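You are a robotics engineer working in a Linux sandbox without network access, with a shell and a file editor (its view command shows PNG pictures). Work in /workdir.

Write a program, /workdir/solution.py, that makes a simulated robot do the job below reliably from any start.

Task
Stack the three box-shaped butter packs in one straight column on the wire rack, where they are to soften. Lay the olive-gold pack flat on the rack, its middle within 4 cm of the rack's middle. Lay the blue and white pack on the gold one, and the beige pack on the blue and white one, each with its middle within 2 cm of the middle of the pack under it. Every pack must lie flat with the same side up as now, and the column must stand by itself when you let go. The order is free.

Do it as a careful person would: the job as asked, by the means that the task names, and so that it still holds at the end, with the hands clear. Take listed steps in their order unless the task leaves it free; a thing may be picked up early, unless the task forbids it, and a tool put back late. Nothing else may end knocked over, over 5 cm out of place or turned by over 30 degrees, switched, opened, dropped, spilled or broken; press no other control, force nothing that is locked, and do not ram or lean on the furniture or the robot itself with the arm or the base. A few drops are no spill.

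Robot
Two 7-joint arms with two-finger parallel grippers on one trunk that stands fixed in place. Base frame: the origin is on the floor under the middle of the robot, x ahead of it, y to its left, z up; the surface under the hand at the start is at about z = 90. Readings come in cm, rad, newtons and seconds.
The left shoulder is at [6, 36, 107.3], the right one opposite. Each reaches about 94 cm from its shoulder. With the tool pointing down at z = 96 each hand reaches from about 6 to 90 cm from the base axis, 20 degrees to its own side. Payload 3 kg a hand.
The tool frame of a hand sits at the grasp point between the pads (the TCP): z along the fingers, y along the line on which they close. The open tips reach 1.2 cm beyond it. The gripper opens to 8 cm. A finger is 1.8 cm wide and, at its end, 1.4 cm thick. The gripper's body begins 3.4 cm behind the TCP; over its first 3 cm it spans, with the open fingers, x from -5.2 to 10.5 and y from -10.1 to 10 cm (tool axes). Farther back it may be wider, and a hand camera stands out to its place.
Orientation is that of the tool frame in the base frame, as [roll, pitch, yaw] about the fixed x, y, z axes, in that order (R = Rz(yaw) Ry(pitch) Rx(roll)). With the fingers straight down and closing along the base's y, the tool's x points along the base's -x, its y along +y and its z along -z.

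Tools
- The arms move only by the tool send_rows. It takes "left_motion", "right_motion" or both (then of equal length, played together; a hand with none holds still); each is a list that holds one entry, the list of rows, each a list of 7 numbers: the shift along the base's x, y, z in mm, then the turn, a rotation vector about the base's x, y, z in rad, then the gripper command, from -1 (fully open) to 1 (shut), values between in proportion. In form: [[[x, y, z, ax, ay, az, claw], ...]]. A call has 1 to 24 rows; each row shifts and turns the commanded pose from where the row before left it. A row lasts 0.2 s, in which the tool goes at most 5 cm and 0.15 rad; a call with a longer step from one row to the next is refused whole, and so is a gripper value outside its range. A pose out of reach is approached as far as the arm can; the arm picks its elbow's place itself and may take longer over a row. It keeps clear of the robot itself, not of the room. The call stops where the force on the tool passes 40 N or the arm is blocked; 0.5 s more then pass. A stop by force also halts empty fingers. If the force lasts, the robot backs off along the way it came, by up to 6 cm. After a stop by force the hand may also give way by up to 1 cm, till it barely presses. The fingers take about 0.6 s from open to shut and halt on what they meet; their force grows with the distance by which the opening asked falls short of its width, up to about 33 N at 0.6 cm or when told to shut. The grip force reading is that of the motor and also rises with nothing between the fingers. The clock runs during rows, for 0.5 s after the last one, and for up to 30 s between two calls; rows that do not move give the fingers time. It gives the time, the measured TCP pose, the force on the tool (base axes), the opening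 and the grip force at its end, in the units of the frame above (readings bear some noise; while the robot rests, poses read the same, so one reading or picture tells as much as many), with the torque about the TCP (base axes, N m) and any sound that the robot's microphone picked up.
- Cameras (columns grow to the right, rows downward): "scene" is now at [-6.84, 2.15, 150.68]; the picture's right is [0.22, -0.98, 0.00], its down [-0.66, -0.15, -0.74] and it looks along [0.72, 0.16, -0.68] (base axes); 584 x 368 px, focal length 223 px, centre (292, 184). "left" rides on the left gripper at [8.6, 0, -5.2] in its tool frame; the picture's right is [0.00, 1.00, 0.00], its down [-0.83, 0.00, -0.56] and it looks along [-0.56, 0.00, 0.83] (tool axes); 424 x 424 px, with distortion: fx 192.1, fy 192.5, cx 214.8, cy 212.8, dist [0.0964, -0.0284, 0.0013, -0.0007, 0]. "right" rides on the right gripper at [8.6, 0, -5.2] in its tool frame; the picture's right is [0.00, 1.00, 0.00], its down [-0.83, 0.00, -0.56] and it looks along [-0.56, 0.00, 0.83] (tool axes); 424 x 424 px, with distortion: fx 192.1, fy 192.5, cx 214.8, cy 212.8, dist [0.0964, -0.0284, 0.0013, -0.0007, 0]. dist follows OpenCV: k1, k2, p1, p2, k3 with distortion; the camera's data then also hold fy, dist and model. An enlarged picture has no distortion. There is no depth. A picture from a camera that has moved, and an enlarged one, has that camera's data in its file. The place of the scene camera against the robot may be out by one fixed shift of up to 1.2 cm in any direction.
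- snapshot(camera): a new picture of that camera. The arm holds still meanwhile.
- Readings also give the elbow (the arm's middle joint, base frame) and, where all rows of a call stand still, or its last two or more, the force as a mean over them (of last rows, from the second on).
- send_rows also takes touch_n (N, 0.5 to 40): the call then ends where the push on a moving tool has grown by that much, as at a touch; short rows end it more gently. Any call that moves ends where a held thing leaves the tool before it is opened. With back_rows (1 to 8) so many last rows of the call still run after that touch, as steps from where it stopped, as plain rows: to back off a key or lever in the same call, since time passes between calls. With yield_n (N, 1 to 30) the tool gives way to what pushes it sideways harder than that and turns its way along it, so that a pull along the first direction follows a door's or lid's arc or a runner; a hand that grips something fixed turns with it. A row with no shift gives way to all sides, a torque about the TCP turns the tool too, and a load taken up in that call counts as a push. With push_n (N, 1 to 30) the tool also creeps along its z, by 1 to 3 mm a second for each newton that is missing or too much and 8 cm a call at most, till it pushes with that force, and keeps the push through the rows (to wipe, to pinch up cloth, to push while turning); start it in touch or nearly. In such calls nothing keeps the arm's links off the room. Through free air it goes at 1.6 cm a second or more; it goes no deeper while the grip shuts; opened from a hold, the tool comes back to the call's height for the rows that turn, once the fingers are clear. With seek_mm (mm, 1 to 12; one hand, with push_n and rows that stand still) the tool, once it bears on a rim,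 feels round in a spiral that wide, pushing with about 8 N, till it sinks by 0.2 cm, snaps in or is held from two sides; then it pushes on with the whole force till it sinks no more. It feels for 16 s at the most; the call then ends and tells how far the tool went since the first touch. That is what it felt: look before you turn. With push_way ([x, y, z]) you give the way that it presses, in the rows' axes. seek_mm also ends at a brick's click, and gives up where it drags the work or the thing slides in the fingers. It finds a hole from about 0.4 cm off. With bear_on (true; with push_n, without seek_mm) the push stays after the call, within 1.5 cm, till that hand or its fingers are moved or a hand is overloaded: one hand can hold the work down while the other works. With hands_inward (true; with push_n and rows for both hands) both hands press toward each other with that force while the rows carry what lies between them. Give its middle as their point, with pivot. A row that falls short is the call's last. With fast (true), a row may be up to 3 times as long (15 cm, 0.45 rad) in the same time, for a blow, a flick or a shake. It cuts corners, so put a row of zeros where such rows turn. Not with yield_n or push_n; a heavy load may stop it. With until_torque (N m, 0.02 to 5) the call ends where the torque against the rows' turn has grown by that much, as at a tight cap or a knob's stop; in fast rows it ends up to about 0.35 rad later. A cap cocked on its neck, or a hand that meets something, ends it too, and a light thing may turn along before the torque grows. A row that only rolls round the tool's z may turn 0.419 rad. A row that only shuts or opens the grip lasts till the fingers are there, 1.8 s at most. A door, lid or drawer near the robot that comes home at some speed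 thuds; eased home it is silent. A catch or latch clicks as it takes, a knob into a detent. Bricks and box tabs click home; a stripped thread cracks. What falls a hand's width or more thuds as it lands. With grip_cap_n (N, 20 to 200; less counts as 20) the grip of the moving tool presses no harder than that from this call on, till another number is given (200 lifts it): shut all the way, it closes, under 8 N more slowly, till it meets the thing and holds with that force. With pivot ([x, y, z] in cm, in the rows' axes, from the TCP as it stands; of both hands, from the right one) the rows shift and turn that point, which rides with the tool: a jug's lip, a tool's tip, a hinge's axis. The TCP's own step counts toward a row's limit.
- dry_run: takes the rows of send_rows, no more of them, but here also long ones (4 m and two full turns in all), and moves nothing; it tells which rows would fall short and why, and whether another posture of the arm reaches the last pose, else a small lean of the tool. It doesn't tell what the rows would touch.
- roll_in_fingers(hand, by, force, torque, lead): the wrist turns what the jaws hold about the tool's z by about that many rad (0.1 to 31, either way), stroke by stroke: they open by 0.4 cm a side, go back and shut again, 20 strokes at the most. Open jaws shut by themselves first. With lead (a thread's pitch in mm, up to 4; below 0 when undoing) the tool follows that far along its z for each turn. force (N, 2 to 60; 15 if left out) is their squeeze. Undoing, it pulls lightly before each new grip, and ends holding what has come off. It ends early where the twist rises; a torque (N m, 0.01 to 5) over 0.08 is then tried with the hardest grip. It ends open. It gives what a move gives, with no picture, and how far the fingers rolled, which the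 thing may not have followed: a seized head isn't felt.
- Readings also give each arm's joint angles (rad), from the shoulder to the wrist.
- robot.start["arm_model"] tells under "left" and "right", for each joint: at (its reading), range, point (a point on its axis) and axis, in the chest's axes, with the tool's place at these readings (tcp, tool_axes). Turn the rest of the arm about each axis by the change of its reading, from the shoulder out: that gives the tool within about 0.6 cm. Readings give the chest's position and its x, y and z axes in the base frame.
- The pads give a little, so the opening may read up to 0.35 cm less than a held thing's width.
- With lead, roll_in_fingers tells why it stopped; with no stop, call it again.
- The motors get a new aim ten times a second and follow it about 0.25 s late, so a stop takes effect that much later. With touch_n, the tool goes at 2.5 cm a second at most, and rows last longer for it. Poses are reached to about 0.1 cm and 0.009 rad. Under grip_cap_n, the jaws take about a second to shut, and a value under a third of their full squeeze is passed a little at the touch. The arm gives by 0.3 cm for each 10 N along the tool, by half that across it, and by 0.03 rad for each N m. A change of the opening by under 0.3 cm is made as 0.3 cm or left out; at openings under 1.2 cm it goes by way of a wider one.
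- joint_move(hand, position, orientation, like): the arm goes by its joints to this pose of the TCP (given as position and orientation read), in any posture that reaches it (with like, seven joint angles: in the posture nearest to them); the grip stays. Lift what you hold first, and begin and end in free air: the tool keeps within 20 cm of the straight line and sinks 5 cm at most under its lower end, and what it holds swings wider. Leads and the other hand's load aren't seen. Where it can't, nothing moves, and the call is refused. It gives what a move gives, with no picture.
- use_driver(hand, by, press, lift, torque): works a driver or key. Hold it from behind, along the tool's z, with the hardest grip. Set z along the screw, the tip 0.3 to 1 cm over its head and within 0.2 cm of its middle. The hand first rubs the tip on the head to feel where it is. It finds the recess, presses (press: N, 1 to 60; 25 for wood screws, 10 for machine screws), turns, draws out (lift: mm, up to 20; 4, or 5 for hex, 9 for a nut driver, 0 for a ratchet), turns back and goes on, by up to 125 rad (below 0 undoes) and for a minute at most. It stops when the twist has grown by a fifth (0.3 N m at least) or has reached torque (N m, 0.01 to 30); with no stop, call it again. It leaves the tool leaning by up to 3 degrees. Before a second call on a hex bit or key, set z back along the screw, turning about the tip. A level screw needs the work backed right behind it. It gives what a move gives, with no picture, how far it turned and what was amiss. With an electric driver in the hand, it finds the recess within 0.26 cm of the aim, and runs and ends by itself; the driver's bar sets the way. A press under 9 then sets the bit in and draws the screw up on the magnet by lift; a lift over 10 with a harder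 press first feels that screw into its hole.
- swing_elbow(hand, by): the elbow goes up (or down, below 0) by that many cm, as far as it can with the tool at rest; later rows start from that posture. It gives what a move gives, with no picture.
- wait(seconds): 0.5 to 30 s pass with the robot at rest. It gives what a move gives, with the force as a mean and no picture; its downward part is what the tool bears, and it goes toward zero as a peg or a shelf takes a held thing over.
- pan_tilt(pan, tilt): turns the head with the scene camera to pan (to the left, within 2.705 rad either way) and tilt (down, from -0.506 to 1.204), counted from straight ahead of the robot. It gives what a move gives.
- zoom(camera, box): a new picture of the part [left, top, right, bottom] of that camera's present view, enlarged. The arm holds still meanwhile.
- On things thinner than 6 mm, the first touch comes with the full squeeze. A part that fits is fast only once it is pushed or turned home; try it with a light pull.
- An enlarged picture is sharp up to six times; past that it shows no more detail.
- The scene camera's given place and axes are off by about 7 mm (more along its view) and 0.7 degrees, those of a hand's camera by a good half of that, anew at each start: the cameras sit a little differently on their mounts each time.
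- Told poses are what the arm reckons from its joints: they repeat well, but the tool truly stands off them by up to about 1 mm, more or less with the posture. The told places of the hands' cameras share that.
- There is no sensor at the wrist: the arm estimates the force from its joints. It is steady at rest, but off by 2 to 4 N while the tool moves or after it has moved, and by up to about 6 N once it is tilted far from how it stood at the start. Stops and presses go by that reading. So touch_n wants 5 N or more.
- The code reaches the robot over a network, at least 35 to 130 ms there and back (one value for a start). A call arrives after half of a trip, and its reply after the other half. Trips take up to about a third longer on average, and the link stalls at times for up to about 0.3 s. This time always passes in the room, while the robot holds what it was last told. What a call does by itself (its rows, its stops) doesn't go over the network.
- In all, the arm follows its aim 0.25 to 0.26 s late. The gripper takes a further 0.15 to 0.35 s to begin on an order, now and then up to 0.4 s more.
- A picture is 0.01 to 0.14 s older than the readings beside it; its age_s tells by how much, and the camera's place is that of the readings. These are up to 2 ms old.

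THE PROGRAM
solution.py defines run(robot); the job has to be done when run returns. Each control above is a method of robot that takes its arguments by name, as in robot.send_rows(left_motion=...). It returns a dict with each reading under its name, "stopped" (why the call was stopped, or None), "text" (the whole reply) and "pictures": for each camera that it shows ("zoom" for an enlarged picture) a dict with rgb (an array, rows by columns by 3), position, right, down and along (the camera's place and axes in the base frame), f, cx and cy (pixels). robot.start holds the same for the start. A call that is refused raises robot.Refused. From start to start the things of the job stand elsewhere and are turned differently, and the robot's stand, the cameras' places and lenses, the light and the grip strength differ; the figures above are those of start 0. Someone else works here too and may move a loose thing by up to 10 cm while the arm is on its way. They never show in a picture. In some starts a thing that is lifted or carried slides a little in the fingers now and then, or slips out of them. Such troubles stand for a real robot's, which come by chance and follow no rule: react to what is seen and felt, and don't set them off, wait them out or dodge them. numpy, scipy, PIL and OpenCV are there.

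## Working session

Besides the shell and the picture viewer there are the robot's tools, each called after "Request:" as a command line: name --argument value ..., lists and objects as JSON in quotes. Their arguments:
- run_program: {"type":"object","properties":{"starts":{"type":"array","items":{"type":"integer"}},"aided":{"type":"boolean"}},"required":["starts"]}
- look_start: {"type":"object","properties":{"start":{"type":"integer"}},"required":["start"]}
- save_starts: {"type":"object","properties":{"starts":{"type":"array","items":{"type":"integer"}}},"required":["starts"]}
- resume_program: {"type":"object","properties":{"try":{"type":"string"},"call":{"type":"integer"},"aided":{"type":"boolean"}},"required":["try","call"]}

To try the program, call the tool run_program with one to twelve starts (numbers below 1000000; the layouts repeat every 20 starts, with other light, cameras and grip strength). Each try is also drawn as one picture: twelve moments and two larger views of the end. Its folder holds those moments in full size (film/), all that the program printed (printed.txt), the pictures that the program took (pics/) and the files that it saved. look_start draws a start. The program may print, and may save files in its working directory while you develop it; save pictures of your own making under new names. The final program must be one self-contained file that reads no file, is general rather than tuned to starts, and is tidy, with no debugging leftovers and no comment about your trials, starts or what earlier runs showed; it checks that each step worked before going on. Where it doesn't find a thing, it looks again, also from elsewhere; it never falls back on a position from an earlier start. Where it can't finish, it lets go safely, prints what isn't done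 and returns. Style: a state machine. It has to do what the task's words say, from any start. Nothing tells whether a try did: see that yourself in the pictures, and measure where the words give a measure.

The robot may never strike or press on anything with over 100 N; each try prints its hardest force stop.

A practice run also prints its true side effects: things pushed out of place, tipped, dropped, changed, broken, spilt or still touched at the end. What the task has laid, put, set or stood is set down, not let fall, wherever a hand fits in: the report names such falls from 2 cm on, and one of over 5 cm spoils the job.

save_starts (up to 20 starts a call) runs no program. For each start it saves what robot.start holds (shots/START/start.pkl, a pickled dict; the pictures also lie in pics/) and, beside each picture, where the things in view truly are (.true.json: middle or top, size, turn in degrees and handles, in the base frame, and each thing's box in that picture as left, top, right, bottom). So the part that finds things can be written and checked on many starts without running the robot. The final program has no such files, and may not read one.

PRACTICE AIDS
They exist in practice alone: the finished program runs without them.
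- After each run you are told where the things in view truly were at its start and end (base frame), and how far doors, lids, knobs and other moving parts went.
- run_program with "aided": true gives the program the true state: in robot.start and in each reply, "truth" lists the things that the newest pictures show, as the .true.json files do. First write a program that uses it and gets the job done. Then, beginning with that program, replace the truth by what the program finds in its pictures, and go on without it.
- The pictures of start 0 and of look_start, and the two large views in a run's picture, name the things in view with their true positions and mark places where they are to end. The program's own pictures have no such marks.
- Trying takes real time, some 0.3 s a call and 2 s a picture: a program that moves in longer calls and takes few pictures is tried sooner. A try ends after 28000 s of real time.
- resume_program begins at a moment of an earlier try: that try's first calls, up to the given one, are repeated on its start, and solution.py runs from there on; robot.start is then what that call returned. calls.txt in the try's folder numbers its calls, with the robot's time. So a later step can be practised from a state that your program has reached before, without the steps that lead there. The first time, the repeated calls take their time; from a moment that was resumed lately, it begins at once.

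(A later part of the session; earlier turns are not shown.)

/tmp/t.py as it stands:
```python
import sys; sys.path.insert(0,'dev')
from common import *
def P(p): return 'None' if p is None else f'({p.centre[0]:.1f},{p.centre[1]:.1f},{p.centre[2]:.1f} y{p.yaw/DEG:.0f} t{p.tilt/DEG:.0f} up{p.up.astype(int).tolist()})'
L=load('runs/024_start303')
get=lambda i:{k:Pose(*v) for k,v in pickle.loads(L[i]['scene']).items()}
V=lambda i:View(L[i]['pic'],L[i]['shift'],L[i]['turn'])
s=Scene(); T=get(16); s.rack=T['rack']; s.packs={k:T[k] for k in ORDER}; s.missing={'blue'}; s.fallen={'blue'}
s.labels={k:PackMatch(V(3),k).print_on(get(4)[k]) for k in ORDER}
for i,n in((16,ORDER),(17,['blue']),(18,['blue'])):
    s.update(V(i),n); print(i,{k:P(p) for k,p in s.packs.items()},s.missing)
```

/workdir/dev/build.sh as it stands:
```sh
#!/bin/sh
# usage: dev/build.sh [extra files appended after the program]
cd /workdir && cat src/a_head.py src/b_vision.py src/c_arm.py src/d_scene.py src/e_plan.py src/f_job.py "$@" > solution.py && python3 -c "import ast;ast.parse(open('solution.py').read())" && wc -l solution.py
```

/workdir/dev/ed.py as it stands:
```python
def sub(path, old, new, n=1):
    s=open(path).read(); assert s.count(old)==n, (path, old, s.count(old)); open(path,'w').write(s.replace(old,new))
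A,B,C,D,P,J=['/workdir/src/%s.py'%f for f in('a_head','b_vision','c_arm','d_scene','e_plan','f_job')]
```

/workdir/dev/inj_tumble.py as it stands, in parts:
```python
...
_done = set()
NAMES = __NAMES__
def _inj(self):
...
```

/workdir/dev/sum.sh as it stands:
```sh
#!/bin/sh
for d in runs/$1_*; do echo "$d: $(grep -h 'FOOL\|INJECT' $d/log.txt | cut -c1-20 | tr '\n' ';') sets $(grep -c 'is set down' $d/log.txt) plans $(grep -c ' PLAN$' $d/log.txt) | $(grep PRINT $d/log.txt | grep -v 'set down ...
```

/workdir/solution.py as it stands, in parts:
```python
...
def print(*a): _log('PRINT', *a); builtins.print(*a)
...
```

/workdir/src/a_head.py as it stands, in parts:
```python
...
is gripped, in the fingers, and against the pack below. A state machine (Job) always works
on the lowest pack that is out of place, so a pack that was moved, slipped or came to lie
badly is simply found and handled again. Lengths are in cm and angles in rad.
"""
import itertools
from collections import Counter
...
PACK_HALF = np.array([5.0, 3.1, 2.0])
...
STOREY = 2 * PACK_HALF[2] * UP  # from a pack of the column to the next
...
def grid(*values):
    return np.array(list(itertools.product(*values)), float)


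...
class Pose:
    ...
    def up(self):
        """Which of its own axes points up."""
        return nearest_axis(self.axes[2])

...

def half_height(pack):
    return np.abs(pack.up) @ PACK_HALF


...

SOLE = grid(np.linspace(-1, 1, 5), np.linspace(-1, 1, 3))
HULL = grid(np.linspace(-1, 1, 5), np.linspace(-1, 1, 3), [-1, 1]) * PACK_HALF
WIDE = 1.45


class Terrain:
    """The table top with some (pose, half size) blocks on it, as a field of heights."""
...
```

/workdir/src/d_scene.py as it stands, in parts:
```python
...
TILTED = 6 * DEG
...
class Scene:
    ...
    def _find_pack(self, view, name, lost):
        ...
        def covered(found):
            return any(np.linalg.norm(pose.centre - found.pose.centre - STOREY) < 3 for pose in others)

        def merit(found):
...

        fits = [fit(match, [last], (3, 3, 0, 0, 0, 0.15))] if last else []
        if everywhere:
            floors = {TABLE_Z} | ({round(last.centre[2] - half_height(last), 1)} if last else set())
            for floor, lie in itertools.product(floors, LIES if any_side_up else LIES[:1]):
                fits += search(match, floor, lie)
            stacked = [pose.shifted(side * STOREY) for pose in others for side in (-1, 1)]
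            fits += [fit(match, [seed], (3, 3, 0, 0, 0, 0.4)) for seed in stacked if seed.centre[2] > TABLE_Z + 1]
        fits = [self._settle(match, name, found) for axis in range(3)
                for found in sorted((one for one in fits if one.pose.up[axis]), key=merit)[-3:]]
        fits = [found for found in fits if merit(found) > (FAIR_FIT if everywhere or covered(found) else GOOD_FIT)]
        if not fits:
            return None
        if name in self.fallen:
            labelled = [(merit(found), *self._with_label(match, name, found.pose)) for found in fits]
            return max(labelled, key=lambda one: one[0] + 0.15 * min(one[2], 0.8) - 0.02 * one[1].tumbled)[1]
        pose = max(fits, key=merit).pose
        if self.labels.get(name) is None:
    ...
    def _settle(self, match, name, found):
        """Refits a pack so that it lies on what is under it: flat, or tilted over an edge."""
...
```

```bash
cd /workdir && cat > /tmp/e.py <<'EOF'
exec(open('dev/ed.py').read())
D='src/d_scene.py'
sub(D, '''            return any(np.linalg.norm(pose.centre - found.pose.centre - STOREY) < 3 for pose in others)
''', '''            return any(pose.tilt < TILTED and (np.abs(pose.centre - found.pose.centre - STOREY) < (3, 3, 0.5)).all()
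                       for pose in others)
''')
sub(D, '''        fits = [self._settle(match, name, found) for axis in range(3)
''', '''        fits = [found if covered(found) else self._settle(match, name, found) for axis in range(3)
''')
EOF
python3 /tmp/e.py; export OMP_NUM_THREADS=1; python3 /tmp/t.py; python3 dev/t_col.py 'runs/024_*,runs/016_*,runs/009_*' 3;  python3 dev/t_wrong.py 'runs/024_*,runs/016_*'; python3 dev/t_fall.py 'runs/02[0-4]_*' | cut -c1-200
```

```text
16 {'gold': '(62.7,11.6,93.8 y94 t0 up[0, 0, 1])', 'blue': '(62.1,9.6,97.8 y93 t0 up[0, 0, 1])', 'beige': '(71.9,-9.5,92.0 y89 t0 up[0, 0, 1])'} set()
17 {'gold': '(62.7,11.6,93.8 y94 t0 up[0, 0, 1])', 'blue': '(61.8,9.6,97.8 y93 t0 up[0, 0, 1])', 'beige': '(71.9,-9.5,92.0 y89 t0 up[0, 0, 1])'} set()
18 {'gold': '(62.7,11.6,93.8 y94 t0 up[0, 0, 1])', 'blue': '(62.3,9.6,97.8 y92 t0 up[0, 0, 1])', 'beige': '(71.9,-9.5,92.0 y89 t0 up[0, 0, 1])'} set()
2 packs: 108 surveys; searched 0 changed 0 apart 50/90/100 [0.43 0.79 0.94] askew [0.07 1.1  6.85]
3 packs: 108 surveys; searched 0 changed 0 apart 50/90/100 [0.45 0.77 0.99] askew [1.29 5.09 7.71]
('more', 1) 22 wrong 2 missing 0
('more', 2) 24 wrong 0 missing 0
('shift', 1) 22 wrong 0 missing 0
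('shift', 2) 24 wrong 2 missing 2
('shift', 3) 24 wrong 0 missing 0
shift 2 True True runs/016_start200 12 {'blue': '(76.4,15.5,97.8 y-90 t0)>(82.5,16.6,93.8 y-91 t0)'} {'gold'}
more 1 True False runs/016_start208 9 {'beige': '(71.5,-5.0,92.0 y91 t0)>(64.5,18.5,95.5 y-77 t41)'} set()
more 1 True False runs/016_start218 12 {'beige': '(82.4,-5.0,92.0 y89 t0)>(69.9,23.2,97.0 y43 t40)'} set()
shift 2 True True runs/024_start308 18 {'blue': '(56.6,17.2,97.8 y90 t0)>(61.1,18.4,93.8 y91 t0)'} {'gold'}
{('gold', False): (15, 15), ('gold', True): (4, 4), ('blue', False): (16, 19), ('blue', True): (7, 7), ('beige', False): (18, 19), ('beige', True): (15, 15)}
020_start103:34 beige true [68.7 -9.8 92. ] t0 got (68.7,-9.8,92.0 y-92 t0 up[0, 0, -1])
022_start112:10 blue true [70.  -0.2 93.2] t14 got (71.4,0.7,92.0 y73 t0 up[0, 0, 1])
024_start303:16 blue true [67.1 10.1 93.8] t0 got (62.1,9.5,97.8 y93 t0 up[0, 0, 1])
024_start307:18 blue true [73.6 15.4 93.8] t0 got (68.0,14.0,97.8 y88 t0 up[0, 0, 1])
```

```bash
cd /workdir && cat > /tmp/e.py <<'EOF'
exec(open('dev/ed.py').read())
sub('src/a_head.py', '''on the lowest pack that is out of place, so a pack that was moved, slipped or came to lie
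badly is simply found and handled again. Lengths are in cm and angles in rad.
''', '''on the lowest pack that is out of place, so a pack that was moved, slipped or came to lie
badly is found and handled again; one that has tumbled is first turned label up. Lengths
are in cm and angles in rad.
''')
sub('src/a_head.py', '''SOLE = grid(np.linspace(-1, 1, 5), np.linspace(-1, 1, 3))
HULL = grid(np.linspace(-1, 1, 5), np.linspace(-1, 1, 3), [-1, 1]) * PACK_HALF
WIDE = 1.45


''', '')
sub('src/a_head.py', '''def half_height(pack):''', '''SOLE = grid(np.linspace(-1, 1, 5), np.linspace(-1, 1, 3))
HULL = grid(np.linspace(-1, 1, 5), np.linspace(-1, 1, 3), [-1, 1]) * PACK_HALF
WIDE = 1.45  # the scale of a sole that takes in what is close round the pack


def half_height(pack):''')
EOF
python3 /tmp/e.py; dev/build.sh; python3 -m pyflakes solution.py 2>&1 | head; awk 'length>120{print FILENAME": "FNR}' solution.py; python3 - <<'EOF'
import ast,re
src=open('/workdir/solution.py').read(); t=ast.parse(src)
names=set()
for n in ast.walk(t):
    if isinstance(n,(ast.FunctionDef,ast.ClassDef)): names.add(n.name)
    if isinstance(n,ast.Name) and isinstance(n.ctx,ast.Store): names.add(n.id)
    if isinstance(n,ast.Attribute) and isinstance(n.ctx,ast.Store): names.add(n.attr)
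    if isinstance(n,ast.arg): names.add(n.arg)
for k in sorted(names):
    if len(re.findall(r'\b%s\b'%re.escape(k),src))<2: print('once:',k)
EOF
grep -n 'open(\|truth\|pickle\|start [0-9]\|trial' solution.py; sed -n '/^class Scene/,/def _with_label/p' solution.py
```

```text
1326 solution.py
python3.13: No module named pyflakes
once: _
once: __matmul__
once: __post_init__
once: align
once: approach
once: calibrate
once: carry
once: finish
once: inspect
once: recover
once: set_down
once: survey
class Scene:
    """Where the rack and the packs were last seen, and which of them are not found now."""

    def __init__(self):
        self.rack = None
        self.packs = {}
        self.first_seen = {}
        self.labels = {}  # each pack's print, as it first showed
        self.missing = {"rack", *ORDER}
        self.fallen = set()  # these may lie with any side up

    def blocks(self, without=None, below=np.inf):
        return [(pose, PACK_HALF) for name, pose in self.packs.items()
                if name != without and name not in self.missing and pose.centre[2] < below]

    def terrain(self, without=None, below=np.inf):
        return Terrain(self.blocks(without, below) + ([(self.rack, RACK_HALF)] if self.rack else []))

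    def update(self, view, names):
        """Looks for the named things: first where they were, from the top down, then everywhere."""
        if "rack" in names:
            self._note("rack", self._find_rack(view))
        packs = [name for name in ORDER if name in names]
        packs.sort(key=lambda name: -self.packs[name].centre[2] if name in self.packs else 0)
        lost = self.missing & self.fallen | (set(packs) - set(self.packs))
        for name in [name for name in packs if name not in lost]:
            pose = self._find_pack(view, name, lost)
            if pose:
                self._note(name, pose)
            else:
                lost.add(name)
        for name in [name for name in packs if name in lost]:
            self._note(name, self._find_pack(view, name, lost))
            lost.remove(name)

    def note_fall(self, name, pose):
        """Notes that the pack fell from this pose, so that it has to be sought afresh."""
        self.packs[name] = lying_at(pose, self.terrain(name).height(pose.centre[None])[0])
        self.fallen.add(name)
        self.missing.add(name)

    def _note(self, name, pose):
        if pose is None:
            self.missing.add(name)
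            return
        self.missing.discard(name)
        if name == "rack":
            self.rack = pose
        else:
            self.packs[name] = pose
            self.first_seen.setdefault(name, pose)

    def _find_rack(self, view):
        match, z, spread = RackMatch(view, self.blocks()), TABLE_Z + RACK_HALF[2], (3, 3, 2, 0, 0, 0.2)
        fits = [fit(match, [self.rack], spread)] if self.rack else []
        if not fits or fits[0].quality < GOOD_FIT:
            fits += search(match, TABLE_Z, spread=spread)
        best = max(fits, key=lambda found: found.score)
        return view.at_height(best.pose, z) if best.score > (GOOD_FIT + FAIR_FIT) / 2 else None

    def _find_pack(self, view, name, lost):
        """The pack's pose, or None. Lost packs are not where they were, or are hidden there."""
        everywhere, last = name in lost, self.packs.get(name)
        others = [pose for other, pose in self.packs.items() if other not in {name, *lost, *self.missing}]
        hiding = [(pose, PACK_HALF) for pose in others if everywhere or pose.centre[2] > last.centre[2] - 3]
        any_side_up = name in self.fallen and (everywhere or last.tumbled)
        match = PackMatch(view, name, hiding, any_side_up)

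        def covered(found):
            return any(pose.tilt < TILTED and (np.abs(pose.centre - found.pose.centre - STOREY) < (3, 3, 0.5)).all()
                       for pose in others)

        def merit(found):
            moved = found.pose.apart(last) if last else 16
            hidden = max(0, (0.2 if covered(found) else 0.33) - found.shown)
            clash = any((np.abs(pose.to_inner(found.pose.centre)) < PACK_HALF + 1).all() for pose in others)
            return found.quality - 0.006 * moved - 2 * hidden - clash

        fits = [fit(match, [last], (3, 3, 0, 0, 0, 0.15))] if last else []
        if everywhere:
            floors = {TABLE_Z} | ({round(last.centre[2] - half_height(last), 1)} if last else set())
            for floor, lie in itertools.product(floors, LIES if any_side_up else LIES[:1]):
                fits += search(match, floor, lie)
            stacked = [pose.shifted(side * STOREY) for pose in others for side in (-1, 1)]
            fits += [fit(match, [seed], (3, 3, 0, 0, 0, 0.4)) for seed in stacked if seed.centre[2] > TABLE_Z + 1]
        fits = [found if covered(found) else self._settle(match, name, found) for axis in range(3)
                for found in sorted((one for one in fits if one.pose.up[axis]), key=merit)[-3:]]
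        fits = [found for found in fits if merit(found) > (FAIR_FIT if everywhere or covered(found) else GOOD_FIT)]
        if not fits:
            return None
        if name in self.fallen:
            labelled = [(merit(found), *self._with_label(match, name, found.pose)) for found in fits]
            return max(labelled, key=lambda one: one[0] + 0.15 * min(one[2], 0.8) - 0.02 * one[1].tumbled)[1]
        pose = max(fits, key=merit).pose
        if self.labels.get(name) is None:
            self.labels[name] = match.print_on(pose)
        return pose

    def _with_label(self, match, name, pose):
```

```bash
cd /workdir && dev/build.sh dev/hook.py
```

```text
1389 solution.py
```

Request:
run_program --starts '[312,313,314,315,316,317,318,319,320,323,327,321]'

```text
start 312: the program ran to its end; ended at 99 s after 53 calls; force stops 0; side effects: none; picture: runs/025_start312/film.png
truly, at the start (base frame, cm): butter pack middle [51.0, -10.0, 92.0], turned -90.0 degrees; cooling rack top [70.9, 15.5, 91.8], turned -6.0 degrees; butter pack middle [64.0, -10.0, 92.0], turned -90.0 degrees; butter pack middle [77.0, -10.0, 92.0], turned -90.0 degrees; cooling rack middle [70.9, 15.5, 90.9], turned -6.0 degrees; clear cake box middle [55.2, 41.2, 91.8], turned -60.0 degrees
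truly, at the end (base frame, cm): butter pack middle [70.4, 15.4, 93.8], turned -100.0 degrees; cooling rack top [70.9, 15.5, 91.8], turned -7.0 degrees; butter pack middle [70.3, 15.5, 97.8], turned -101.0 degrees; butter pack middle [70.3, 15.3, 101.8], turned -101.0 degrees; clear cake box middle [55.2, 41.2, 91.8], turned -60.0 degrees; cake box lid middle [69.0, 49.2, 94.3], turned to 162.0 degrees (shut 0.0, open 162.0); cooling rack middle [70.9, 15.5, 90.9], turned -7.0 degrees; pumpkin cake middle [82.3, 45.3, 92.5]; paper square middle [83.2, 47.1, 90.1], its own corners [[78.4, 55.8, 90.0], [74.0, 43.9, 90.0], [88.7, 37.8, 90.0], [89.0, 51.8, 90.5]], 100% lying open
truly, parts that move: cake box lid turns from 0 (shut) to 162 (open) degrees: 162 at the start, 162 to 162 on the way, 162 at the end
The gold pack is set down at x = 70.4, y = 15.4.
The blue pack is set down at x = 70.3, y = 15.5.
The beige pack is set down at x = 70.2, y = 14.9.
The column stands on the rack.

start 313: the program ran to its end; ended at 98 s after 56 calls; force stops 0; side effects: none; picture: runs/025_start313/film.png
truly, at the start (base frame, cm): butter pack middle [51.0, -15.0, 92.0], turned -90.0 degrees; cooling rack top [62.6, 8.0, 91.8], turned 2.0 degrees; butter pack middle [64.0, -15.0, 92.0], turned -90.0 degrees; butter pack middle [77.0, -15.0, 92.0], turned -90.0 degrees; cooling rack middle [62.6, 8.0, 90.9], turned 2.0 degrees; clear cake box middle [55.2, 36.2, 91.8], turned -60.0 degrees; cake box lid middle [69.0, 44.2, 94.3], turned to 162.0 degrees (shut 0.0, open 162.0)
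truly, at the end (base frame, cm): butter pack middle [62.0, 7.3, 93.8], turned -87.0 degrees; cooling rack top [62.6, 8.0, 91.8], turned 2.0 degrees; butter pack middle [62.0, 7.4, 97.8], turned -89.0 degrees; butter pack middle [61.9, 7.1, 101.8], turned -90.0 degrees; clear cake box middle [55.2, 36.2, 91.8], turned -60.0 degrees; cake box lid middle [69.0, 44.2, 94.3], turned to 162.0 degrees (shut 0.0, open 162.0); cooling rack middle [62.6, 8.0, 90.9], turned 2.0 degrees; pumpkin cake middle [82.3, 40.3, 92.5]; paper square middle [83.2, 42.1, 90.1], its own corners [[78.4, 50.8, 90.0], [74.0, 38.9, 90.0], [88.7, 32.8, 90.0], [89.0, 46.8, 90.5]], 100% lying open
truly, parts that move: cake box lid turns from 0 (shut) to 162 (open) degrees: 162 at the start, 162 to 162 on the way, 162 at the end
The gold pack is set down at x = 62.0, y = 7.2.
The blue pack is set down at x = 62.1, y = 7.2.
The beige pack is set down at x = 61.9, y = 6.9.
The column stands on the rack.

start 314: the program ran to its end; ended at 145 s after 80 calls; force stops 0; side effects: none; picture: runs/025_start314/film.png
truly, at the start (base frame, cm): butter pack middle [51.0, -5.0, 92.0], turned -90.0 degrees; cooling rack top [63.0, 17.6, 91.8], turned 6.0 degrees; butter pack middle [64.0, -5.0, 92.0], turned -90.0 degrees; butter pack middle [77.0, -5.0, 92.0], turned -90.0 degrees; cooling rack middle [63.0, 17.6, 90.9], turned 6.0 degrees; clear cake box middle [55.2, 46.2, 91.8], turned -60.0 degrees
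truly, at the end (base frame, cm): butter pack middle [62.3, 17.5, 93.8], turned -90.0 degrees; cooling rack top [63.0, 17.6, 91.8], turned 6.0 degrees; butter pack middle [62.4, 17.4, 97.8], turned -90.0 degrees; butter pack middle [62.6, 17.3, 101.8], turned -90.0 degrees; clear cake box middle [55.2, 46.2, 91.8], turned -60.0 degrees; cooling rack middle [63.0, 17.6, 90.9], turned 6.0 degrees; cake box lid middle [69.1, 54.2, 94.3], turned to 162.0 degrees (shut 0.0, open 162.0); pumpkin cake middle [82.3, 50.3, 92.5]
truly, parts that move: cake box lid turns from 0 (shut) to 162 (open) degrees: 162 at the start, 162 to 162 on the way, 162 at the end
The gold pack is set down at x = 62.3, y = 17.2.
carry: stopped in row 6 (left hand): the held thing left the tool; the commanded pose is now the measured one
The blue pack is set down at x = 62.4, y = 17.1.
carry: stopped in row 4 (right hand): the held thing left the tool; the commanded pose is now the measured one
The beige pack is set down at x = 62.6, y = 17.2.
The column stands on the rack.

start 315: the program ran to its end; ended at 93 s after 48 calls; force stops 0; side effects: none; picture: runs/025_start315/film.png
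truly, at the start (base frame, cm): butter pack middle [51.0, -10.0, 92.0], turned -90.0 degrees; cooling rack top [71.4, 11.1, 91.8], turned 2.0 degrees; butter pack middle [64.0, -10.0, 92.0], turned -90.0 degrees; butter pack middle [77.0, -10.0, 92.0], turned -90.0 degrees; cooling rack middle [71.4, 11.1, 90.9], turned 2.0 degrees; clear cake box middle [55.2, 41.2, 91.8], turned -60.0 degrees; cake box lid middle [69.1, 49.2, 94.3], turned to 162.0 degrees (shut 0.0, open 162.0)
truly, at the end (base frame, cm): butter pack middle [71.0, 10.9, 93.8], turned -90.0 degrees; cooling rack top [71.4, 11.1, 91.8], turned 2.0 degrees; butter pack middle [71.0, 11.1, 97.8], turned -91.0 degrees; butter pack middle [71.1, 11.0, 101.8], turned -89.0 degrees; clear cake box middle [55.2, 41.2, 91.8], turned -60.0 degrees; cake box lid middle [69.1, 49.2, 94.3], turned to 162.0 degrees (shut 0.0, open 162.0); pumpkin cake middle [82.3, 45.3, 92.5]; cooling rack middle [71.4, 11.1, 90.9], turned 2.0 degrees; paper square middle [83.3, 47.0, 90.1], its own corners [[78.4, 55.8, 90.0], [74.0, 43.9, 90.0], [88.7, 37.8, 90.0], [89.0, 51.7, 90.5]], 100% lying open
truly, parts that move: cake box lid turns from 0 (shut) to 162 (open) degrees: 162 at the start, 162 to 162 on the way, 162 at the end
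The gold pack is set down at x = 71.0, y = 10.6.
The blue pack is set down at x = 71.0, y = 10.8.
The beige pack is set down at x = 71.1, y = 10.7.
The column stands on the rack.

start 316: the program ran to its end; ended at 96 s after 50 calls; force stops 0; side effects: none; picture: runs/025_start316/film.png
truly, at the start (base frame, cm): butter pack middle [56.0, -10.0, 92.0], turned -90.0 degrees; cooling rack top [73.6, 12.7, 91.8], turned -176.0 degrees; butter pack middle [69.0, -10.0, 92.0], turned -90.0 degrees; butter pack middle [82.0, -10.0, 92.0], turned -90.0 degrees; cooling rack middle [73.6, 12.7, 90.9], turned -176.0 degrees; clear cake box middle [60.2, 41.2, 91.8], turned -60.0 degrees; cake box lid middle [74.0, 49.2, 94.3], turned to 162.0 degrees (shut 0.0, open 162.0)
truly, at the end (base frame, cm): butter pack middle [73.2, 13.0, 93.8], turned -113.0 degrees; butter pack middle [73.2, 13.0, 97.8], turned -114.0 degrees; butter pack middle [73.2, 12.9, 101.8], turned -115.0 degrees; clear cake box middle [60.2, 41.2, 91.8], turned -60.0 degrees; cake box lid middle [74.0, 49.2, 94.3], turned to 162.0 degrees (shut 0.0, open 162.0); cooling rack middle [73.6, 12.7, 90.9], turned -176.0 degrees
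truly, parts that move: cake box lid turns from 0 (shut) to 162 (open) degrees: 162 at the start, 162 to 162 on the way, 162 at the end
The gold pack is set down at x = 73.1, y = 12.7.
The blue pack is set down at x = 73.1, y = 13.0.
The beige pack is set down at x = 73.1, y = 12.6.
The column stands on the rack.

start 317: the program ran to its end; ended at 101 s after 54 calls; force stops 0; side effects: none; picture: runs/025_start317/film.png
truly, at the start (base frame, cm): butter pack middle [56.0, -10.0, 92.0], turned -90.0 degrees; cooling rack top [74.0, 13.5, 91.8], turned 7.0 degrees; butter pack middle [69.0, -10.0, 92.0], turned -90.0 degrees; butter pack middle [82.0, -10.0, 92.0], turned -90.0 degrees; cooling rack middle [74.0, 13.5, 90.9], turned 7.0 degrees; clear cake box middle [60.2, 41.2, 91.8], turned -60.0 degrees; cake box lid middle [74.1, 49.2, 94.3], turned to 162.0 degrees (shut 0.0, open 162.0); pumpkin cake middle [87.3, 45.3, 92.5]
truly, at the end (base frame, cm): butter pack middle [73.4, 13.4, 93.8], turned -110.0 degrees; cooling rack top [74.0, 13.5, 91.8], turned 7.0 degrees; butter pack middle [73.3, 13.5, 97.8], turned -111.0 degrees; butter pack middle [73.1, 13.3, 101.8], turned -109.0 degrees; clear cake box middle [60.2, 41.2, 91.8], turned -60.0 degrees; cake box lid middle [74.1, 49.2, 94.3], turned to 162.0 degrees (shut 0.0, open 162.0); cooling rack middle [74.0, 13.5, 90.9], turned 7.0 degrees
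truly, parts that move: cake box lid turns from 0 (shut) to 162 (open) degrees: 162 at the start, 162 to 162 on the way, 162 at the end
The gold pack is set down at x = 73.2, y = 13.0.
The blue pack is set down at x = 73.1, y = 13.1.
The beige pack is set down at x = 73.1, y = 13.3.
The column stands on the rack.

start 318: the program ran to its end; ended at 97 s after 52 calls; force stops 0; side effects: none; picture: runs/025_start318/film.png
truly, at the start (base frame, cm): butter pack middle [56.0, -5.0, 92.0], turned -90.0 degrees; cooling rack top [62.2, 21.5, 91.8], turned 178.0 degrees; butter pack middle [69.0, -5.0, 92.0], turned -90.0 degrees; butter pack middle [82.0, -5.0, 92.0], turned -90.0 degrees; cooling rack middle [62.2, 21.5, 90.9], turned 178.0 degrees; clear cake box middle [60.2, 46.2, 91.8], turned -60.0 degrees
truly, at the end (base frame, cm): butter pack middle [62.2, 21.4, 93.8], turned -91.0 degrees; cooling rack top [62.2, 21.5, 91.8], turned 178.0 degrees; butter pack middle [62.1, 21.5, 97.8], turned -92.0 degrees; butter pack middle [62.2, 21.2, 101.8], turned -91.0 degrees; clear cake box middle [60.2, 46.2, 91.8], turned -60.0 degrees; cooling rack middle [62.2, 21.5, 90.9], turned 178.0 degrees; cake box lid middle [74.1, 54.2, 94.3], turned to 162.0 degrees (shut 0.0, open 162.0)
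truly, parts that move: cake box lid turns from 0 (shut) to 162 (open) degrees: 162 at the start, 162 to 162 on the way, 162 at the end
The gold pack is set down at x = 62.2, y = 21.2.
The blue pack is set down at x = 62.1, y = 21.3.
The beige pack is set down at x = 62.1, y = 21.3.
The column stands on the rack.

start 319: the program ran to its end; ended at 91 s after 52 calls; force stops 0; side effects: none; picture: runs/025_start319/film.png
truly, at the start (base frame, cm): butter pack middle [51.0, -10.0, 92.0], turned -90.0 degrees; cooling rack top [66.4, 14.7, 91.8], turned 0.0 degrees; butter pack middle [64.0, -10.0, 92.0], turned -90.0 degrees; butter pack middle [77.0, -10.0, 92.0], turned -90.0 degrees; cooling rack middle [66.4, 14.7, 90.9], turned 0.0 degrees; clear cake box middle [55.2, 41.2, 91.8], turned -60.0 degrees; cake box lid middle [69.0, 49.2, 94.3], turned to 162.0 degrees (shut 0.0, open 162.0)
truly, at the end (base frame, cm): butter pack middle [65.2, 14.2, 93.8], turned -90.0 degrees; butter pack middle [65.3, 14.2, 97.8], turned -91.0 degrees; butter pack middle [65.2, 13.9, 101.8], turned -90.0 degrees; clear cake box middle [55.2, 41.2, 91.8], turned -60.0 degrees; cake box lid middle [69.0, 49.2, 94.3], turned to 162.0 degrees (shut 0.0, open 162.0); cooling rack middle [66.4, 14.7, 90.9], turned 0.0 degrees; pumpkin cake middle [82.3, 45.3, 92.5]; paper square middle [83.2, 47.1, 90.1], its own corners [[78.4, 55.8, 90.0], [74.0, 43.9, 90.0], [88.7, 37.8, 90.0], [89.0, 51.8, 90.5]], 100% lying open
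truly, parts that move: cake box lid turns from 0 (shut) to 162 (open) degrees: 162 at the start, 162 to 162 on the way, 162 at the end
The gold pack is set down at x = 65.2, y = 14.0.
The blue pack is set down at x = 65.3, y = 14.2.
The beige pack is set down at x = 65.3, y = 13.6.
The column stands on the rack.

start 320: the program ran to its end; ended at 119 s after 69 calls; force stops 0; side effects: none; picture: runs/025_start320/film.png
truly, at the start (base frame, cm): butter pack middle [56.0, -10.0, 92.0], turned -90.0 degrees; cooling rack top [75.4, 14.4, 91.8], turned 7.0 degrees; butter pack middle [69.0, -10.0, 92.0], turned -90.0 degrees; butter pack middle [82.0, -10.0, 92.0], turned -90.0 degrees; cooling rack middle [75.4, 14.4, 90.9], turned 7.0 degrees; clear cake box middle [60.2, 41.2, 91.8], turned -60.0 degrees
truly, at the end (base frame, cm): butter pack middle [75.8, 14.8, 93.8], turned -90.0 degrees; cooling rack top [75.4, 14.4, 91.8], turned 7.0 degrees; butter pack middle [75.9, 14.9, 97.8], turned -90.0 degrees; butter pack middle [76.0, 15.0, 101.8], turned -90.0 degrees; clear cake box middle [60.2, 41.2, 91.8], turned -60.0 degrees; cake box lid middle [74.1, 49.2, 94.3], turned to 162.0 degrees (shut 0.0, open 162.0); cooling rack middle [75.4, 14.4, 90.9], turned 7.0 degrees
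truly, parts that move: cake box lid turns from 0 (shut) to 162 (open) degrees: 162 at the start, 162 to 162 on the way, 162 at the end
The gold pack is set down at x = 75.8, y = 14.4.
The blue pack is set down at x = 75.8, y = 14.6.
The beige pack is set down at x = 67.9, y = -9.9.
The beige pack is set down at x = 76.0, y = 14.6.
The column stands on the rack.

start 323: the program ran to its end; ended at 92 s after 48 calls; force stops 0; side effects: none; picture: runs/025_start323/film.png
truly, at the start (base frame, cm): butter pack middle [46.0, -10.0, 92.0], turned -90.0 degrees; cooling rack top [63.6, 11.0, 91.8], turned 5.0 degrees; butter pack middle [59.0, -10.0, 92.0], turned -90.0 degrees; butter pack middle [72.0, -10.0, 92.0], turned -90.0 degrees; cooling rack middle [63.6, 11.0, 90.9], turned 5.0 degrees; clear cake box middle [50.2, 41.2, 91.8], turned -60.0 degrees
truly, at the end (base frame, cm): butter pack middle [63.1, 11.2, 93.8], turned -89.0 degrees; cooling rack top [63.6, 11.0, 91.8], turned 5.0 degrees; butter pack middle [63.2, 11.2, 97.8], turned -91.0 degrees; butter pack middle [63.3, 10.9, 101.8], turned -90.0 degrees; clear cake box middle [50.2, 41.2, 91.8], turned -60.0 degrees; cake box lid middle [64.0, 49.2, 94.3], turned to 162.0 degrees (shut 0.0, open 162.0); pumpkin cake middle [77.3, 45.3, 92.5]; cooling rack middle [63.6, 11.0, 90.9], turned 5.0 degrees; paper square middle [78.2, 47.1, 90.1], its own corners [[73.4, 55.8, 90.0], [69.0, 43.9, 90.0], [83.7, 37.8, 90.0], [84.0, 51.8, 90.5]], 100% lying open
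truly, parts that move: cake box lid turns from 0 (shut) to 162 (open) degrees: 162 at the start, 162 to 162 on the way, 162 at the end
The gold pack is set down at x = 63.1, y = 10.8.
The blue pack is set down at x = 63.2, y = 10.8.
The beige pack is set down at x = 63.3, y = 10.6.
The column stands on the rack.

start 327: the program ran to its end; ended at 99 s after 52 calls; force stops 0; side effects: none; picture: runs/025_start327/film.png
truly, at the start (base frame, cm): butter pack middle [56.0, -5.0, 92.0], turned -90.0 degrees; cooling rack top [69.6, 15.6, 91.8], turned 176.0 degrees; butter pack middle [69.0, -5.0, 92.0], turned -90.0 degrees; butter pack middle [82.0, -5.0, 92.0], turned -90.0 degrees; cooling rack middle [69.6, 15.6, 90.9], turned 176.0 degrees; clear cake box middle [60.2, 46.2, 91.8], turned -60.0 degrees
truly, at the end (base frame, cm): butter pack middle [68.8, 15.4, 93.8], turned -90.0 degrees; cooling rack top [69.6, 15.6, 91.8], turned 176.0 degrees; butter pack middle [68.9, 15.5, 97.8], turned -90.0 degrees; butter pack middle [68.8, 15.4, 101.8], turned -89.0 degrees; clear cake box middle [60.2, 46.2, 91.8], turned -60.0 degrees; cake box lid middle [74.1, 54.2, 94.3], turned to 162.0 degrees (shut 0.0, open 162.0); cooling rack middle [69.6, 15.6, 90.9], turned 176.0 degrees
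truly, parts that move: cake box lid turns from 0 (shut) to 162 (open) degrees: 162 at the start, 162 to 162 on the way, 162 at the end
The gold pack is set down at x = 68.8, y = 15.6.
The blue pack is set down at x = 68.9, y = 15.7.
The beige pack is set down at x = 68.9, y = 15.5.
The column stands on the rack.

start 321: the program ran to its end; ended at 163 s after 82 calls; force stops 0; side effects: none; picture: runs/025_start321/film.png
truly, at the start (base frame, cm): butter pack middle [51.0, -10.0, 92.0], turned -90.0 degrees; cooling rack top [60.2, 13.3, 91.8], turned 3.0 degrees; butter pack middle [64.0, -10.0, 92.0], turned -90.0 degrees; butter pack middle [77.0, -10.0, 92.0], turned -90.0 degrees; cooling rack middle [60.2, 13.3, 90.9], turned 3.0 degrees; clear cake box middle [55.2, 41.2, 91.8], turned -60.0 degrees; cake box lid middle [69.0, 49.2, 94.3], turned to 162.0 degrees (shut 0.0, open 162.0)
truly, at the end (base frame, cm): butter pack middle [59.3, 12.8, 93.8], turned -90.0 degrees; cooling rack top [60.2, 13.3, 91.8], turned 3.0 degrees; butter pack middle [59.3, 12.7, 97.8], turned -89.0 degrees; butter pack middle [59.2, 12.7, 101.8], turned -87.0 degrees; clear cake box middle [55.2, 41.2, 91.8], turned -60.0 degrees; cake box lid middle [69.0, 49.2, 94.3], turned to 162.0 degrees (shut 0.0, open 162.0); cooling rack middle [60.2, 13.3, 90.9], turned 3.0 degrees; pumpkin cake middle [82.3, 45.3, 92.5]; paper square middle [83.2, 47.1, 90.1], its own corners [[78.4, 55.8, 90.0], [74.0, 43.9, 90.0], [88.7, 37.8, 90.0], [89.0, 51.8, 90.5]], 100% lying open
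truly, parts that move: cake box lid turns from 0 (shut) to 162 (open) degrees: 162 at the start, 162 to 162 on the way, 162 at the end
carry: stopped in row 6 (right hand): the held thing left the tool; the commanded pose is now the measured one
carry: stopped in row 5 (right hand): the held thing left the tool; the commanded pose is now the measured one
The gold pack is set down at x = 59.4, y = 13.2.
carry: stopped in row 11 (right hand): the held thing left the tool; the commanded pose is now the measured one
The blue pack is set down at x = 59.3, y = 13.0.
The beige pack is set down at x = 59.3, y = 12.8.
The column stands on the rack.
```

```bash
cd /workdir && dev/sum.sh 025 | cut -c1-200; cat dev/inj_tumble.py; sed "s/__NAMES__/lambda seed: (('gold','beige'),('blue','beige'),('gold','blue'))[seed%3]/" dev/inj_tumble.py > dev/inj_now.py; dev/build.sh dev/hook.py dev/inj_now.py
```

```text
runs/025_start312:  sets 3 plans 6 |  1 The column stands on the rack.;
runs/025_start313:  sets 3 plans 8 |  1 The column stands on the rack.;
runs/025_start314:  sets 3 plans 12 |  1 carry: stopped in row 6 (left hand): the held thing le; 1 carry: stopped in row 4 (right hand): the held thing l; 1 The column stands on the rack.;
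runs/025_start315:  sets 3 plans 4 |  1 The column stands on the rack.;
runs/025_start316:  sets 3 plans 5 |  1 The column stands on the rack.;
runs/025_start317:  sets 3 plans 7 |  1 The column stands on the rack.;
runs/025_start318:  sets 3 plans 6 |  1 The column stands on the rack.;
runs/025_start319:  sets 3 plans 6 |  1 The column stands on the rack.;
runs/025_start320:  sets 4 plans 9 |  1 The column stands on the rack.;
runs/025_start321:  sets 3 plans 9 |  1 carry: stopped in row 6 (right hand): the held thing l; 1 carry: stopped in row 5 (right hand): the held thing l; 1 carry: stopped in row 11 (right hand): the h
runs/025_start323:  sets 3 plans 4 |  1 The column stands on the rack.;
runs/025_start327:  sets 3 plans 6 |  1 The column stands on the rack.;

# ---- fault injection (not part of the final program)
_carry = Job.carry
_done = set()
NAMES = __NAMES__
def _inj(self):
    t, arm = self.task, self.arm
    seed = int(self.robot.start['pictures']['scene']['rgb'].sum())
    rng = np.random.default_rng(seed + len(_done))
    if t.name not in _done and t.name in NAMES(seed) and (t.onto or t.name == 'gold'):
        _done.add(t.name)
        rel = self._release_stance().shifted(CARRY_GAP * UP)
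        line = arm.stance.line_to(rel, 0.2)
        out = np.array([(s.pose @ self.held).apart(t.release.pack) for s in line])
        d = rng.uniform(5.8, 7.5) if t.name == 'beige' else rng.uniform(11, 17)
        s = line[int(np.argmin(np.abs(out - d)))]
        if t.name != 'beige':
            s = Stance(s.point * LEVEL + rng.uniform(103, 104) * UP, s.heading, 0.0)
        arm.travel(s, self.scene.terrain(t.name), self.held)
        if arm.holds_pack and t.name != 'beige':
            kind = rng.integers(2)
            v = turn_z(s.heading)[:, 0] * np.sign(np.sin(s.heading)) * -1.4 if kind else turn_z(s.heading)[:, 1] * rng.uniform(1.4, 1.7)
            arm._send([[0, 0, 0, *(v / 12), SHUT]] * 12)
            arm.grip(OPEN)
            arm._send([[0, 0, 30, 0, 0, 0, OPEN]] * 2 + [[0, 0, 0, *(-v / 12), OPEN]] * 12)
        elif arm.holds_pack:
            arm.grip(OPEN)
        _log('INJECT', t.name, round(d, 1), _s(self.arm.stance))
        raise Setback('injected drop')
    return _carry(self)
Job.carry = _inj
1420 solution.py
```

Request:
run_program --starts '[102,105,107,110,111,116]' --aided true

```text
start 102: the program ran to its end; ended at 420 s after 212 calls; force stops 0; side effects: none; picture: runs/026_start102/film.png
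truly, at the start (base frame, cm): butter pack middle [51.0, -5.0, 92.0], turned -90.0 degrees; cooling rack top [71.1, 18.9, 91.8], turned -177.0 degrees; butter pack middle [64.0, -5.0, 92.0], turned -90.0 degrees; butter pack middle [77.0, -5.0, 92.0], turned -90.0 degrees; clear cake box middle [55.2, 46.2, 91.8], turned -60.0 degrees; cooling rack middle [71.1, 18.9, 90.9], turned -177.0 degrees; cake box lid middle [69.1, 54.2, 94.3], turned to 162.0 degrees (shut 0.0, open 162.0); pumpkin cake middle [82.3, 50.3, 92.5]; paper square middle [83.3, 52.0, 90.1], its own corners [[78.4, 60.8, 90.0], [74.0, 48.9, 90.0], [88.7, 42.8, 90.0], [89.0, 56.7, 90.5]], 100% lying open
truly, at the end (base frame, cm): butter pack middle [70.4, 19.7, 93.8], turned -88.0 degrees; cooling rack top [71.1, 18.9, 91.8], turned -177.0 degrees; butter pack middle [70.5, 19.9, 97.8], turned -88.0 degrees; butter pack middle [70.5, 19.9, 101.8], turned 92.0 degrees; clear cake box middle [55.2, 46.2, 91.8], turned -60.0 degrees; cake box lid middle [69.1, 54.2, 94.3], turned to 162.0 degrees (shut 0.0, open 162.0); cooling rack middle [71.1, 18.9, 90.9], turned -177.0 degrees; pumpkin cake middle [82.3, 50.3, 92.5]
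truly, parts that move: cake box lid turns from 0 (shut) to 162 (open) degrees: 162 at the start, 162 to 162 on the way, 162 at the end
carry: injected drop
The gold pack is set down at x = 67.0, y = 15.0.
The gold pack is set down at x = 67.9, y = 11.0.
The gold pack is set down at x = 67.1, y = 15.0.
carry: stopped in row 5 (left hand): the held thing left the tool; the commanded pose is now the measured one
The gold pack is set down at x = 70.4, y = 19.0.
The blue pack is set down at x = 70.5, y = 19.2.
carry: injected drop
carry: stopped in row 5 (left hand): the held thing left the tool; the commanded pose is now the measured one
The beige pack is set down at x = 71.1, y = -5.0.
The beige pack is set down at x = 71.1, y = -5.1.
carry: stopped in row 5 (right hand): the held thing left the tool; the commanded pose is now the measured one
carry: stopped in row 8 (left hand): the held thing left the tool; the commanded pose is now the measured one
The beige pack is set down at x = 70.5, y = 19.2.
The column stands on the rack.

start 105: the program ran to its end; ended at 380 s after 195 calls; force stops 0; side effects: none; picture: runs/026_start105/film.png
truly, at the start (base frame, cm): butter pack middle [51.0, -10.0, 92.0], turned -90.0 degrees; cooling rack top [69.7, 13.8, 91.8], turned 173.0 degrees; butter pack middle [64.0, -10.0, 92.0], turned -90.0 degrees; butter pack middle [77.0, -10.0, 92.0], turned -90.0 degrees; cooling rack middle [69.7, 13.8, 90.9], turned 173.0 degrees; clear cake box middle [55.2, 41.2, 91.8], turned -60.0 degrees; cake box lid middle [69.0, 49.2, 94.3], turned to 162.0 degrees (shut 0.0, open 162.0); pumpkin cake middle [82.3, 45.3, 92.5]
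truly, at the end (base frame, cm): butter pack middle [68.8, 14.1, 93.8], turned 91.0 degrees; cooling rack top [69.7, 13.8, 91.8], turned 173.0 degrees; butter pack middle [68.9, 14.1, 97.8], turned -89.0 degrees; butter pack middle [68.9, 14.2, 101.8], turned 91.0 degrees; clear cake box middle [55.2, 41.2, 91.8], turned -60.0 degrees; cake box lid middle [69.0, 49.2, 94.3], turned to 162.0 degrees (shut 0.0, open 162.0); cooling rack middle [69.7, 13.8, 90.9], turned 173.0 degrees; pumpkin cake middle [82.3, 45.3, 92.5]; paper square middle [83.2, 47.1, 90.1], its own corners [[78.4, 55.8, 90.0], [74.0, 43.9, 90.0], [88.7, 37.8, 90.0], [89.0, 51.8, 90.5]], 100% lying open
truly, parts that move: cake box lid turns from 0 (shut) to 162 (open) degrees: 162 at the start, 162 to 162 on the way, 162 at the end
carry: injected drop
The gold pack is set down at x = 50.1, y = -10.0.
plan: the measurements do not settle
plan: the measurements do not settle
The gold pack is set down at x = 50.0, y = -10.1.
The gold pack is set down at x = 68.8, y = 13.8.
The blue pack is set down at x = 68.8, y = 14.0.
carry: injected drop
The beige pack is set down at x = 52.0, y = -9.9.
The beige pack is set down at x = 53.1, y = -6.0.
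The beige pack is set down at x = 53.0, y = -6.0.
The beige pack is set down at x = 68.9, y = 14.0.
The column stands on the rack.

start 107: the program ran to its end; ended at 264 s after 132 calls; force stops 0; side effects: none; picture: runs/026_start107/film.png
truly, at the start (base frame, cm): butter pack middle [56.0, -5.0, 92.0], turned -90.0 degrees; cooling rack top [69.6, 15.6, 91.8], turned 176.0 degrees; butter pack middle [69.0, -5.0, 92.0], turned -90.0 degrees; butter pack middle [82.0, -5.0, 92.0], turned -90.0 degrees; cooling rack middle [69.6, 15.6, 90.9], turned 176.0 degrees; clear cake box middle [60.2, 46.2, 91.8], turned -60.0 degrees
truly, at the end (base frame, cm): butter pack middle [68.6, 15.4, 93.8], turned 89.0 degrees; cooling rack top [69.6, 15.6, 91.8], turned 176.0 degrees; butter pack middle [68.6, 15.6, 97.8], turned -90.0 degrees; butter pack middle [68.4, 15.4, 101.8], turned -86.0 degrees; clear cake box middle [60.2, 46.2, 91.8], turned -60.0 degrees; cake box lid middle [74.1, 54.2, 94.3], turned to 162.0 degrees (shut 0.0, open 162.0); cooling rack middle [69.6, 15.6, 90.9], turned 176.0 degrees
truly, parts that move: cake box lid turns from 0 (shut) to 162 (open) degrees: 162 at the start, 162 to 162 on the way, 162 at the end
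carry: injected drop
The gold pack is set down at x = 67.1, y = 12.0.
The gold pack is set down at x = 67.0, y = 12.0.
The gold pack is set down at x = 67.0, y = 12.0.
The gold pack is set down at x = 68.6, y = 15.2.
carry: injected drop
grasp: the blue pack is not squarely between the fingers
The blue pack is set down at x = 68.6, y = 15.3.
The beige pack is set down at x = 68.3, y = 15.6.
The column stands on the rack.

start 110: the program ran to its end; ended at 225 s after 114 calls; force stops 0; side effects: none; picture: runs/026_start110/film.png
truly, at the start (base frame, cm): butter pack middle [51.0, -10.0, 92.0], turned -90.0 degrees; cooling rack top [67.5, 13.6, 91.8], turned 169.0 degrees; butter pack middle [64.0, -10.0, 92.0], turned -90.0 degrees; butter pack middle [77.0, -10.0, 92.0], turned -90.0 degrees; cooling rack middle [67.5, 13.6, 90.9], turned 169.0 degrees; clear cake box middle [55.2, 41.2, 91.8], turned -60.0 degrees; cake box lid middle [69.1, 49.2, 94.3], turned to 162.0 degrees (shut 0.0, open 162.0); pumpkin cake middle [82.3, 45.3, 92.5]
truly, at the end (base frame, cm): butter pack middle [67.3, 14.0, 93.8], turned -100.0 degrees; cooling rack top [67.5, 13.6, 91.8], turned 169.0 degrees; butter pack middle [67.4, 14.2, 97.8], turned -104.0 degrees; butter pack middle [67.3, 14.0, 101.8], turned -103.0 degrees; clear cake box middle [55.2, 41.2, 91.8], turned -60.0 degrees; cake box lid middle [69.1, 49.2, 94.3], turned to 162.0 degrees (shut 0.0, open 162.0); cooling rack middle [67.5, 13.6, 90.9], turned 169.0 degrees; pumpkin cake middle [82.3, 45.3, 92.5]; paper square middle [83.3, 47.0, 90.1], its own corners [[78.4, 55.8, 90.0], [74.0, 43.9, 90.0], [88.7, 37.8, 90.0], [89.0, 51.7, 90.5]], 100% lying open
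truly, parts that move: cake box lid turns from 0 (shut) to 162 (open) degrees: 162 at the start, 162 to 162 on the way, 162 at the end
The gold pack is set down at x = 67.3, y = 13.7.
carry: injected drop
The blue pack is set down at x = 67.3, y = 13.8.
carry: injected drop
The beige pack is set down at x = 66.1, y = -10.0.
The beige pack is set down at x = 54.0, y = -6.0.
The beige pack is set down at x = 67.4, y = 14.3.
The column stands on the rack.

start 111: the program ran to its end; ended at 219 s after 101 calls; force stops 0; side effects: butter pack tipped; butter pack was dropped, not set down; picture: runs/026_start111/film.png
truly, at the start (base frame, cm): butter pack middle [51.0, -5.0, 92.0], turned -90.0 degrees; cooling rack top [62.6, 17.9, 91.8], turned 5.0 degrees; butter pack middle [64.0, -5.0, 92.0], turned -90.0 degrees; butter pack middle [77.0, -5.0, 92.0], turned -90.0 degrees; cooling rack middle [62.6, 17.9, 90.9], turned 5.0 degrees; clear cake box middle [55.2, 46.2, 91.8], turned -60.0 degrees; cake box lid middle [69.1, 54.2, 94.3], turned to 162.0 degrees (shut 0.0, open 162.0); pumpkin cake middle [82.3, 50.3, 92.5]
truly, at the end (base frame, cm): butter pack middle [61.8, 17.6, 93.8], turned -91.0 degrees; butter pack middle [61.8, 17.7, 97.8], turned -92.0 degrees; butter pack middle [68.2, 13.3, 94.9], turned -83.0 degrees; clear cake box middle [55.2, 46.2, 91.8], turned -60.0 degrees; cooling rack middle [62.6, 17.9, 90.9], turned 5.0 degrees; cake box lid middle [69.1, 54.2, 94.3], turned to 162.0 degrees (shut 0.0, open 162.0); pumpkin cake middle [82.3, 50.3, 92.5]
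truly, parts that move: cake box lid turns from 0 (shut) to 162 (open) degrees: 162 at the start, 162 to 162 on the way, 162 at the end
carry: stopped in row 5 (left hand): the held thing left the tool; the commanded pose is now the measured one
carry: stopped in row 5 (left hand): the held thing left the tool; the commanded pose is now the measured one
The gold pack is set down at x = 61.8, y = 17.9.
The blue pack is set down at x = 61.8, y = 18.2.
carry: injected drop
plan: the measurements do not settle
Not done, still to be stacked: beige.

start 116: the program ran to its end; ended at 297 s after 145 calls; force stops 0; side effects: butter pack was dropped, not set down; butter pack was dropped, not set down; picture: runs/026_start116/film.png
truly, at the start (base frame, cm): butter pack middle [56.0, -10.0, 92.0], turned -90.0 degrees; cooling rack top [73.6, 12.7, 91.8], turned -176.0 degrees; butter pack middle [69.0, -10.0, 92.0], turned -90.0 degrees; butter pack middle [82.0, -10.0, 92.0], turned -90.0 degrees; cooling rack middle [73.6, 12.7, 90.9], turned -176.0 degrees; clear cake box middle [60.2, 41.2, 91.8], turned -60.0 degrees
truly, at the end (base frame, cm): butter pack middle [72.9, 11.8, 93.8], turned -110.0 degrees; cooling rack top [73.6, 12.7, 91.8], turned -176.0 degrees; butter pack middle [73.0, 12.0, 97.8], turned -109.0 degrees; butter pack middle [73.0, 12.0, 101.8], turned 71.0 degrees; clear cake box middle [60.2, 41.2, 91.8], turned -60.0 degrees; cake box lid middle [74.0, 49.2, 94.3], turned to 162.0 degrees (shut 0.0, open 162.0); cooling rack middle [73.6, 12.7, 90.9], turned -176.0 degrees
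truly, parts that move: cake box lid turns from 0 (shut) to 162 (open) degrees: 162 at the start, 162 to 162 on the way, 162 at the end
The gold pack is set down at x = 73.0, y = 12.5.
carry: injected drop
Sliding the blue pack to where it can be gripped.
The blue pack is set down at x = 73.2, y = 12.6.
carry: injected drop
The beige pack is set down at x = 61.0, y = -10.0.
The beige pack is set down at x = 63.0, y = -10.0.
carry: stopped in row 6 (right hand): the held thing left the tool; the commanded pose is now the measured one
carry: stopped in row 8 (left hand): the held thing left the tool; the commanded pose is now the measured one
The beige pack is set down at x = 72.8, y = 11.6.
The column stands on the rack.
```

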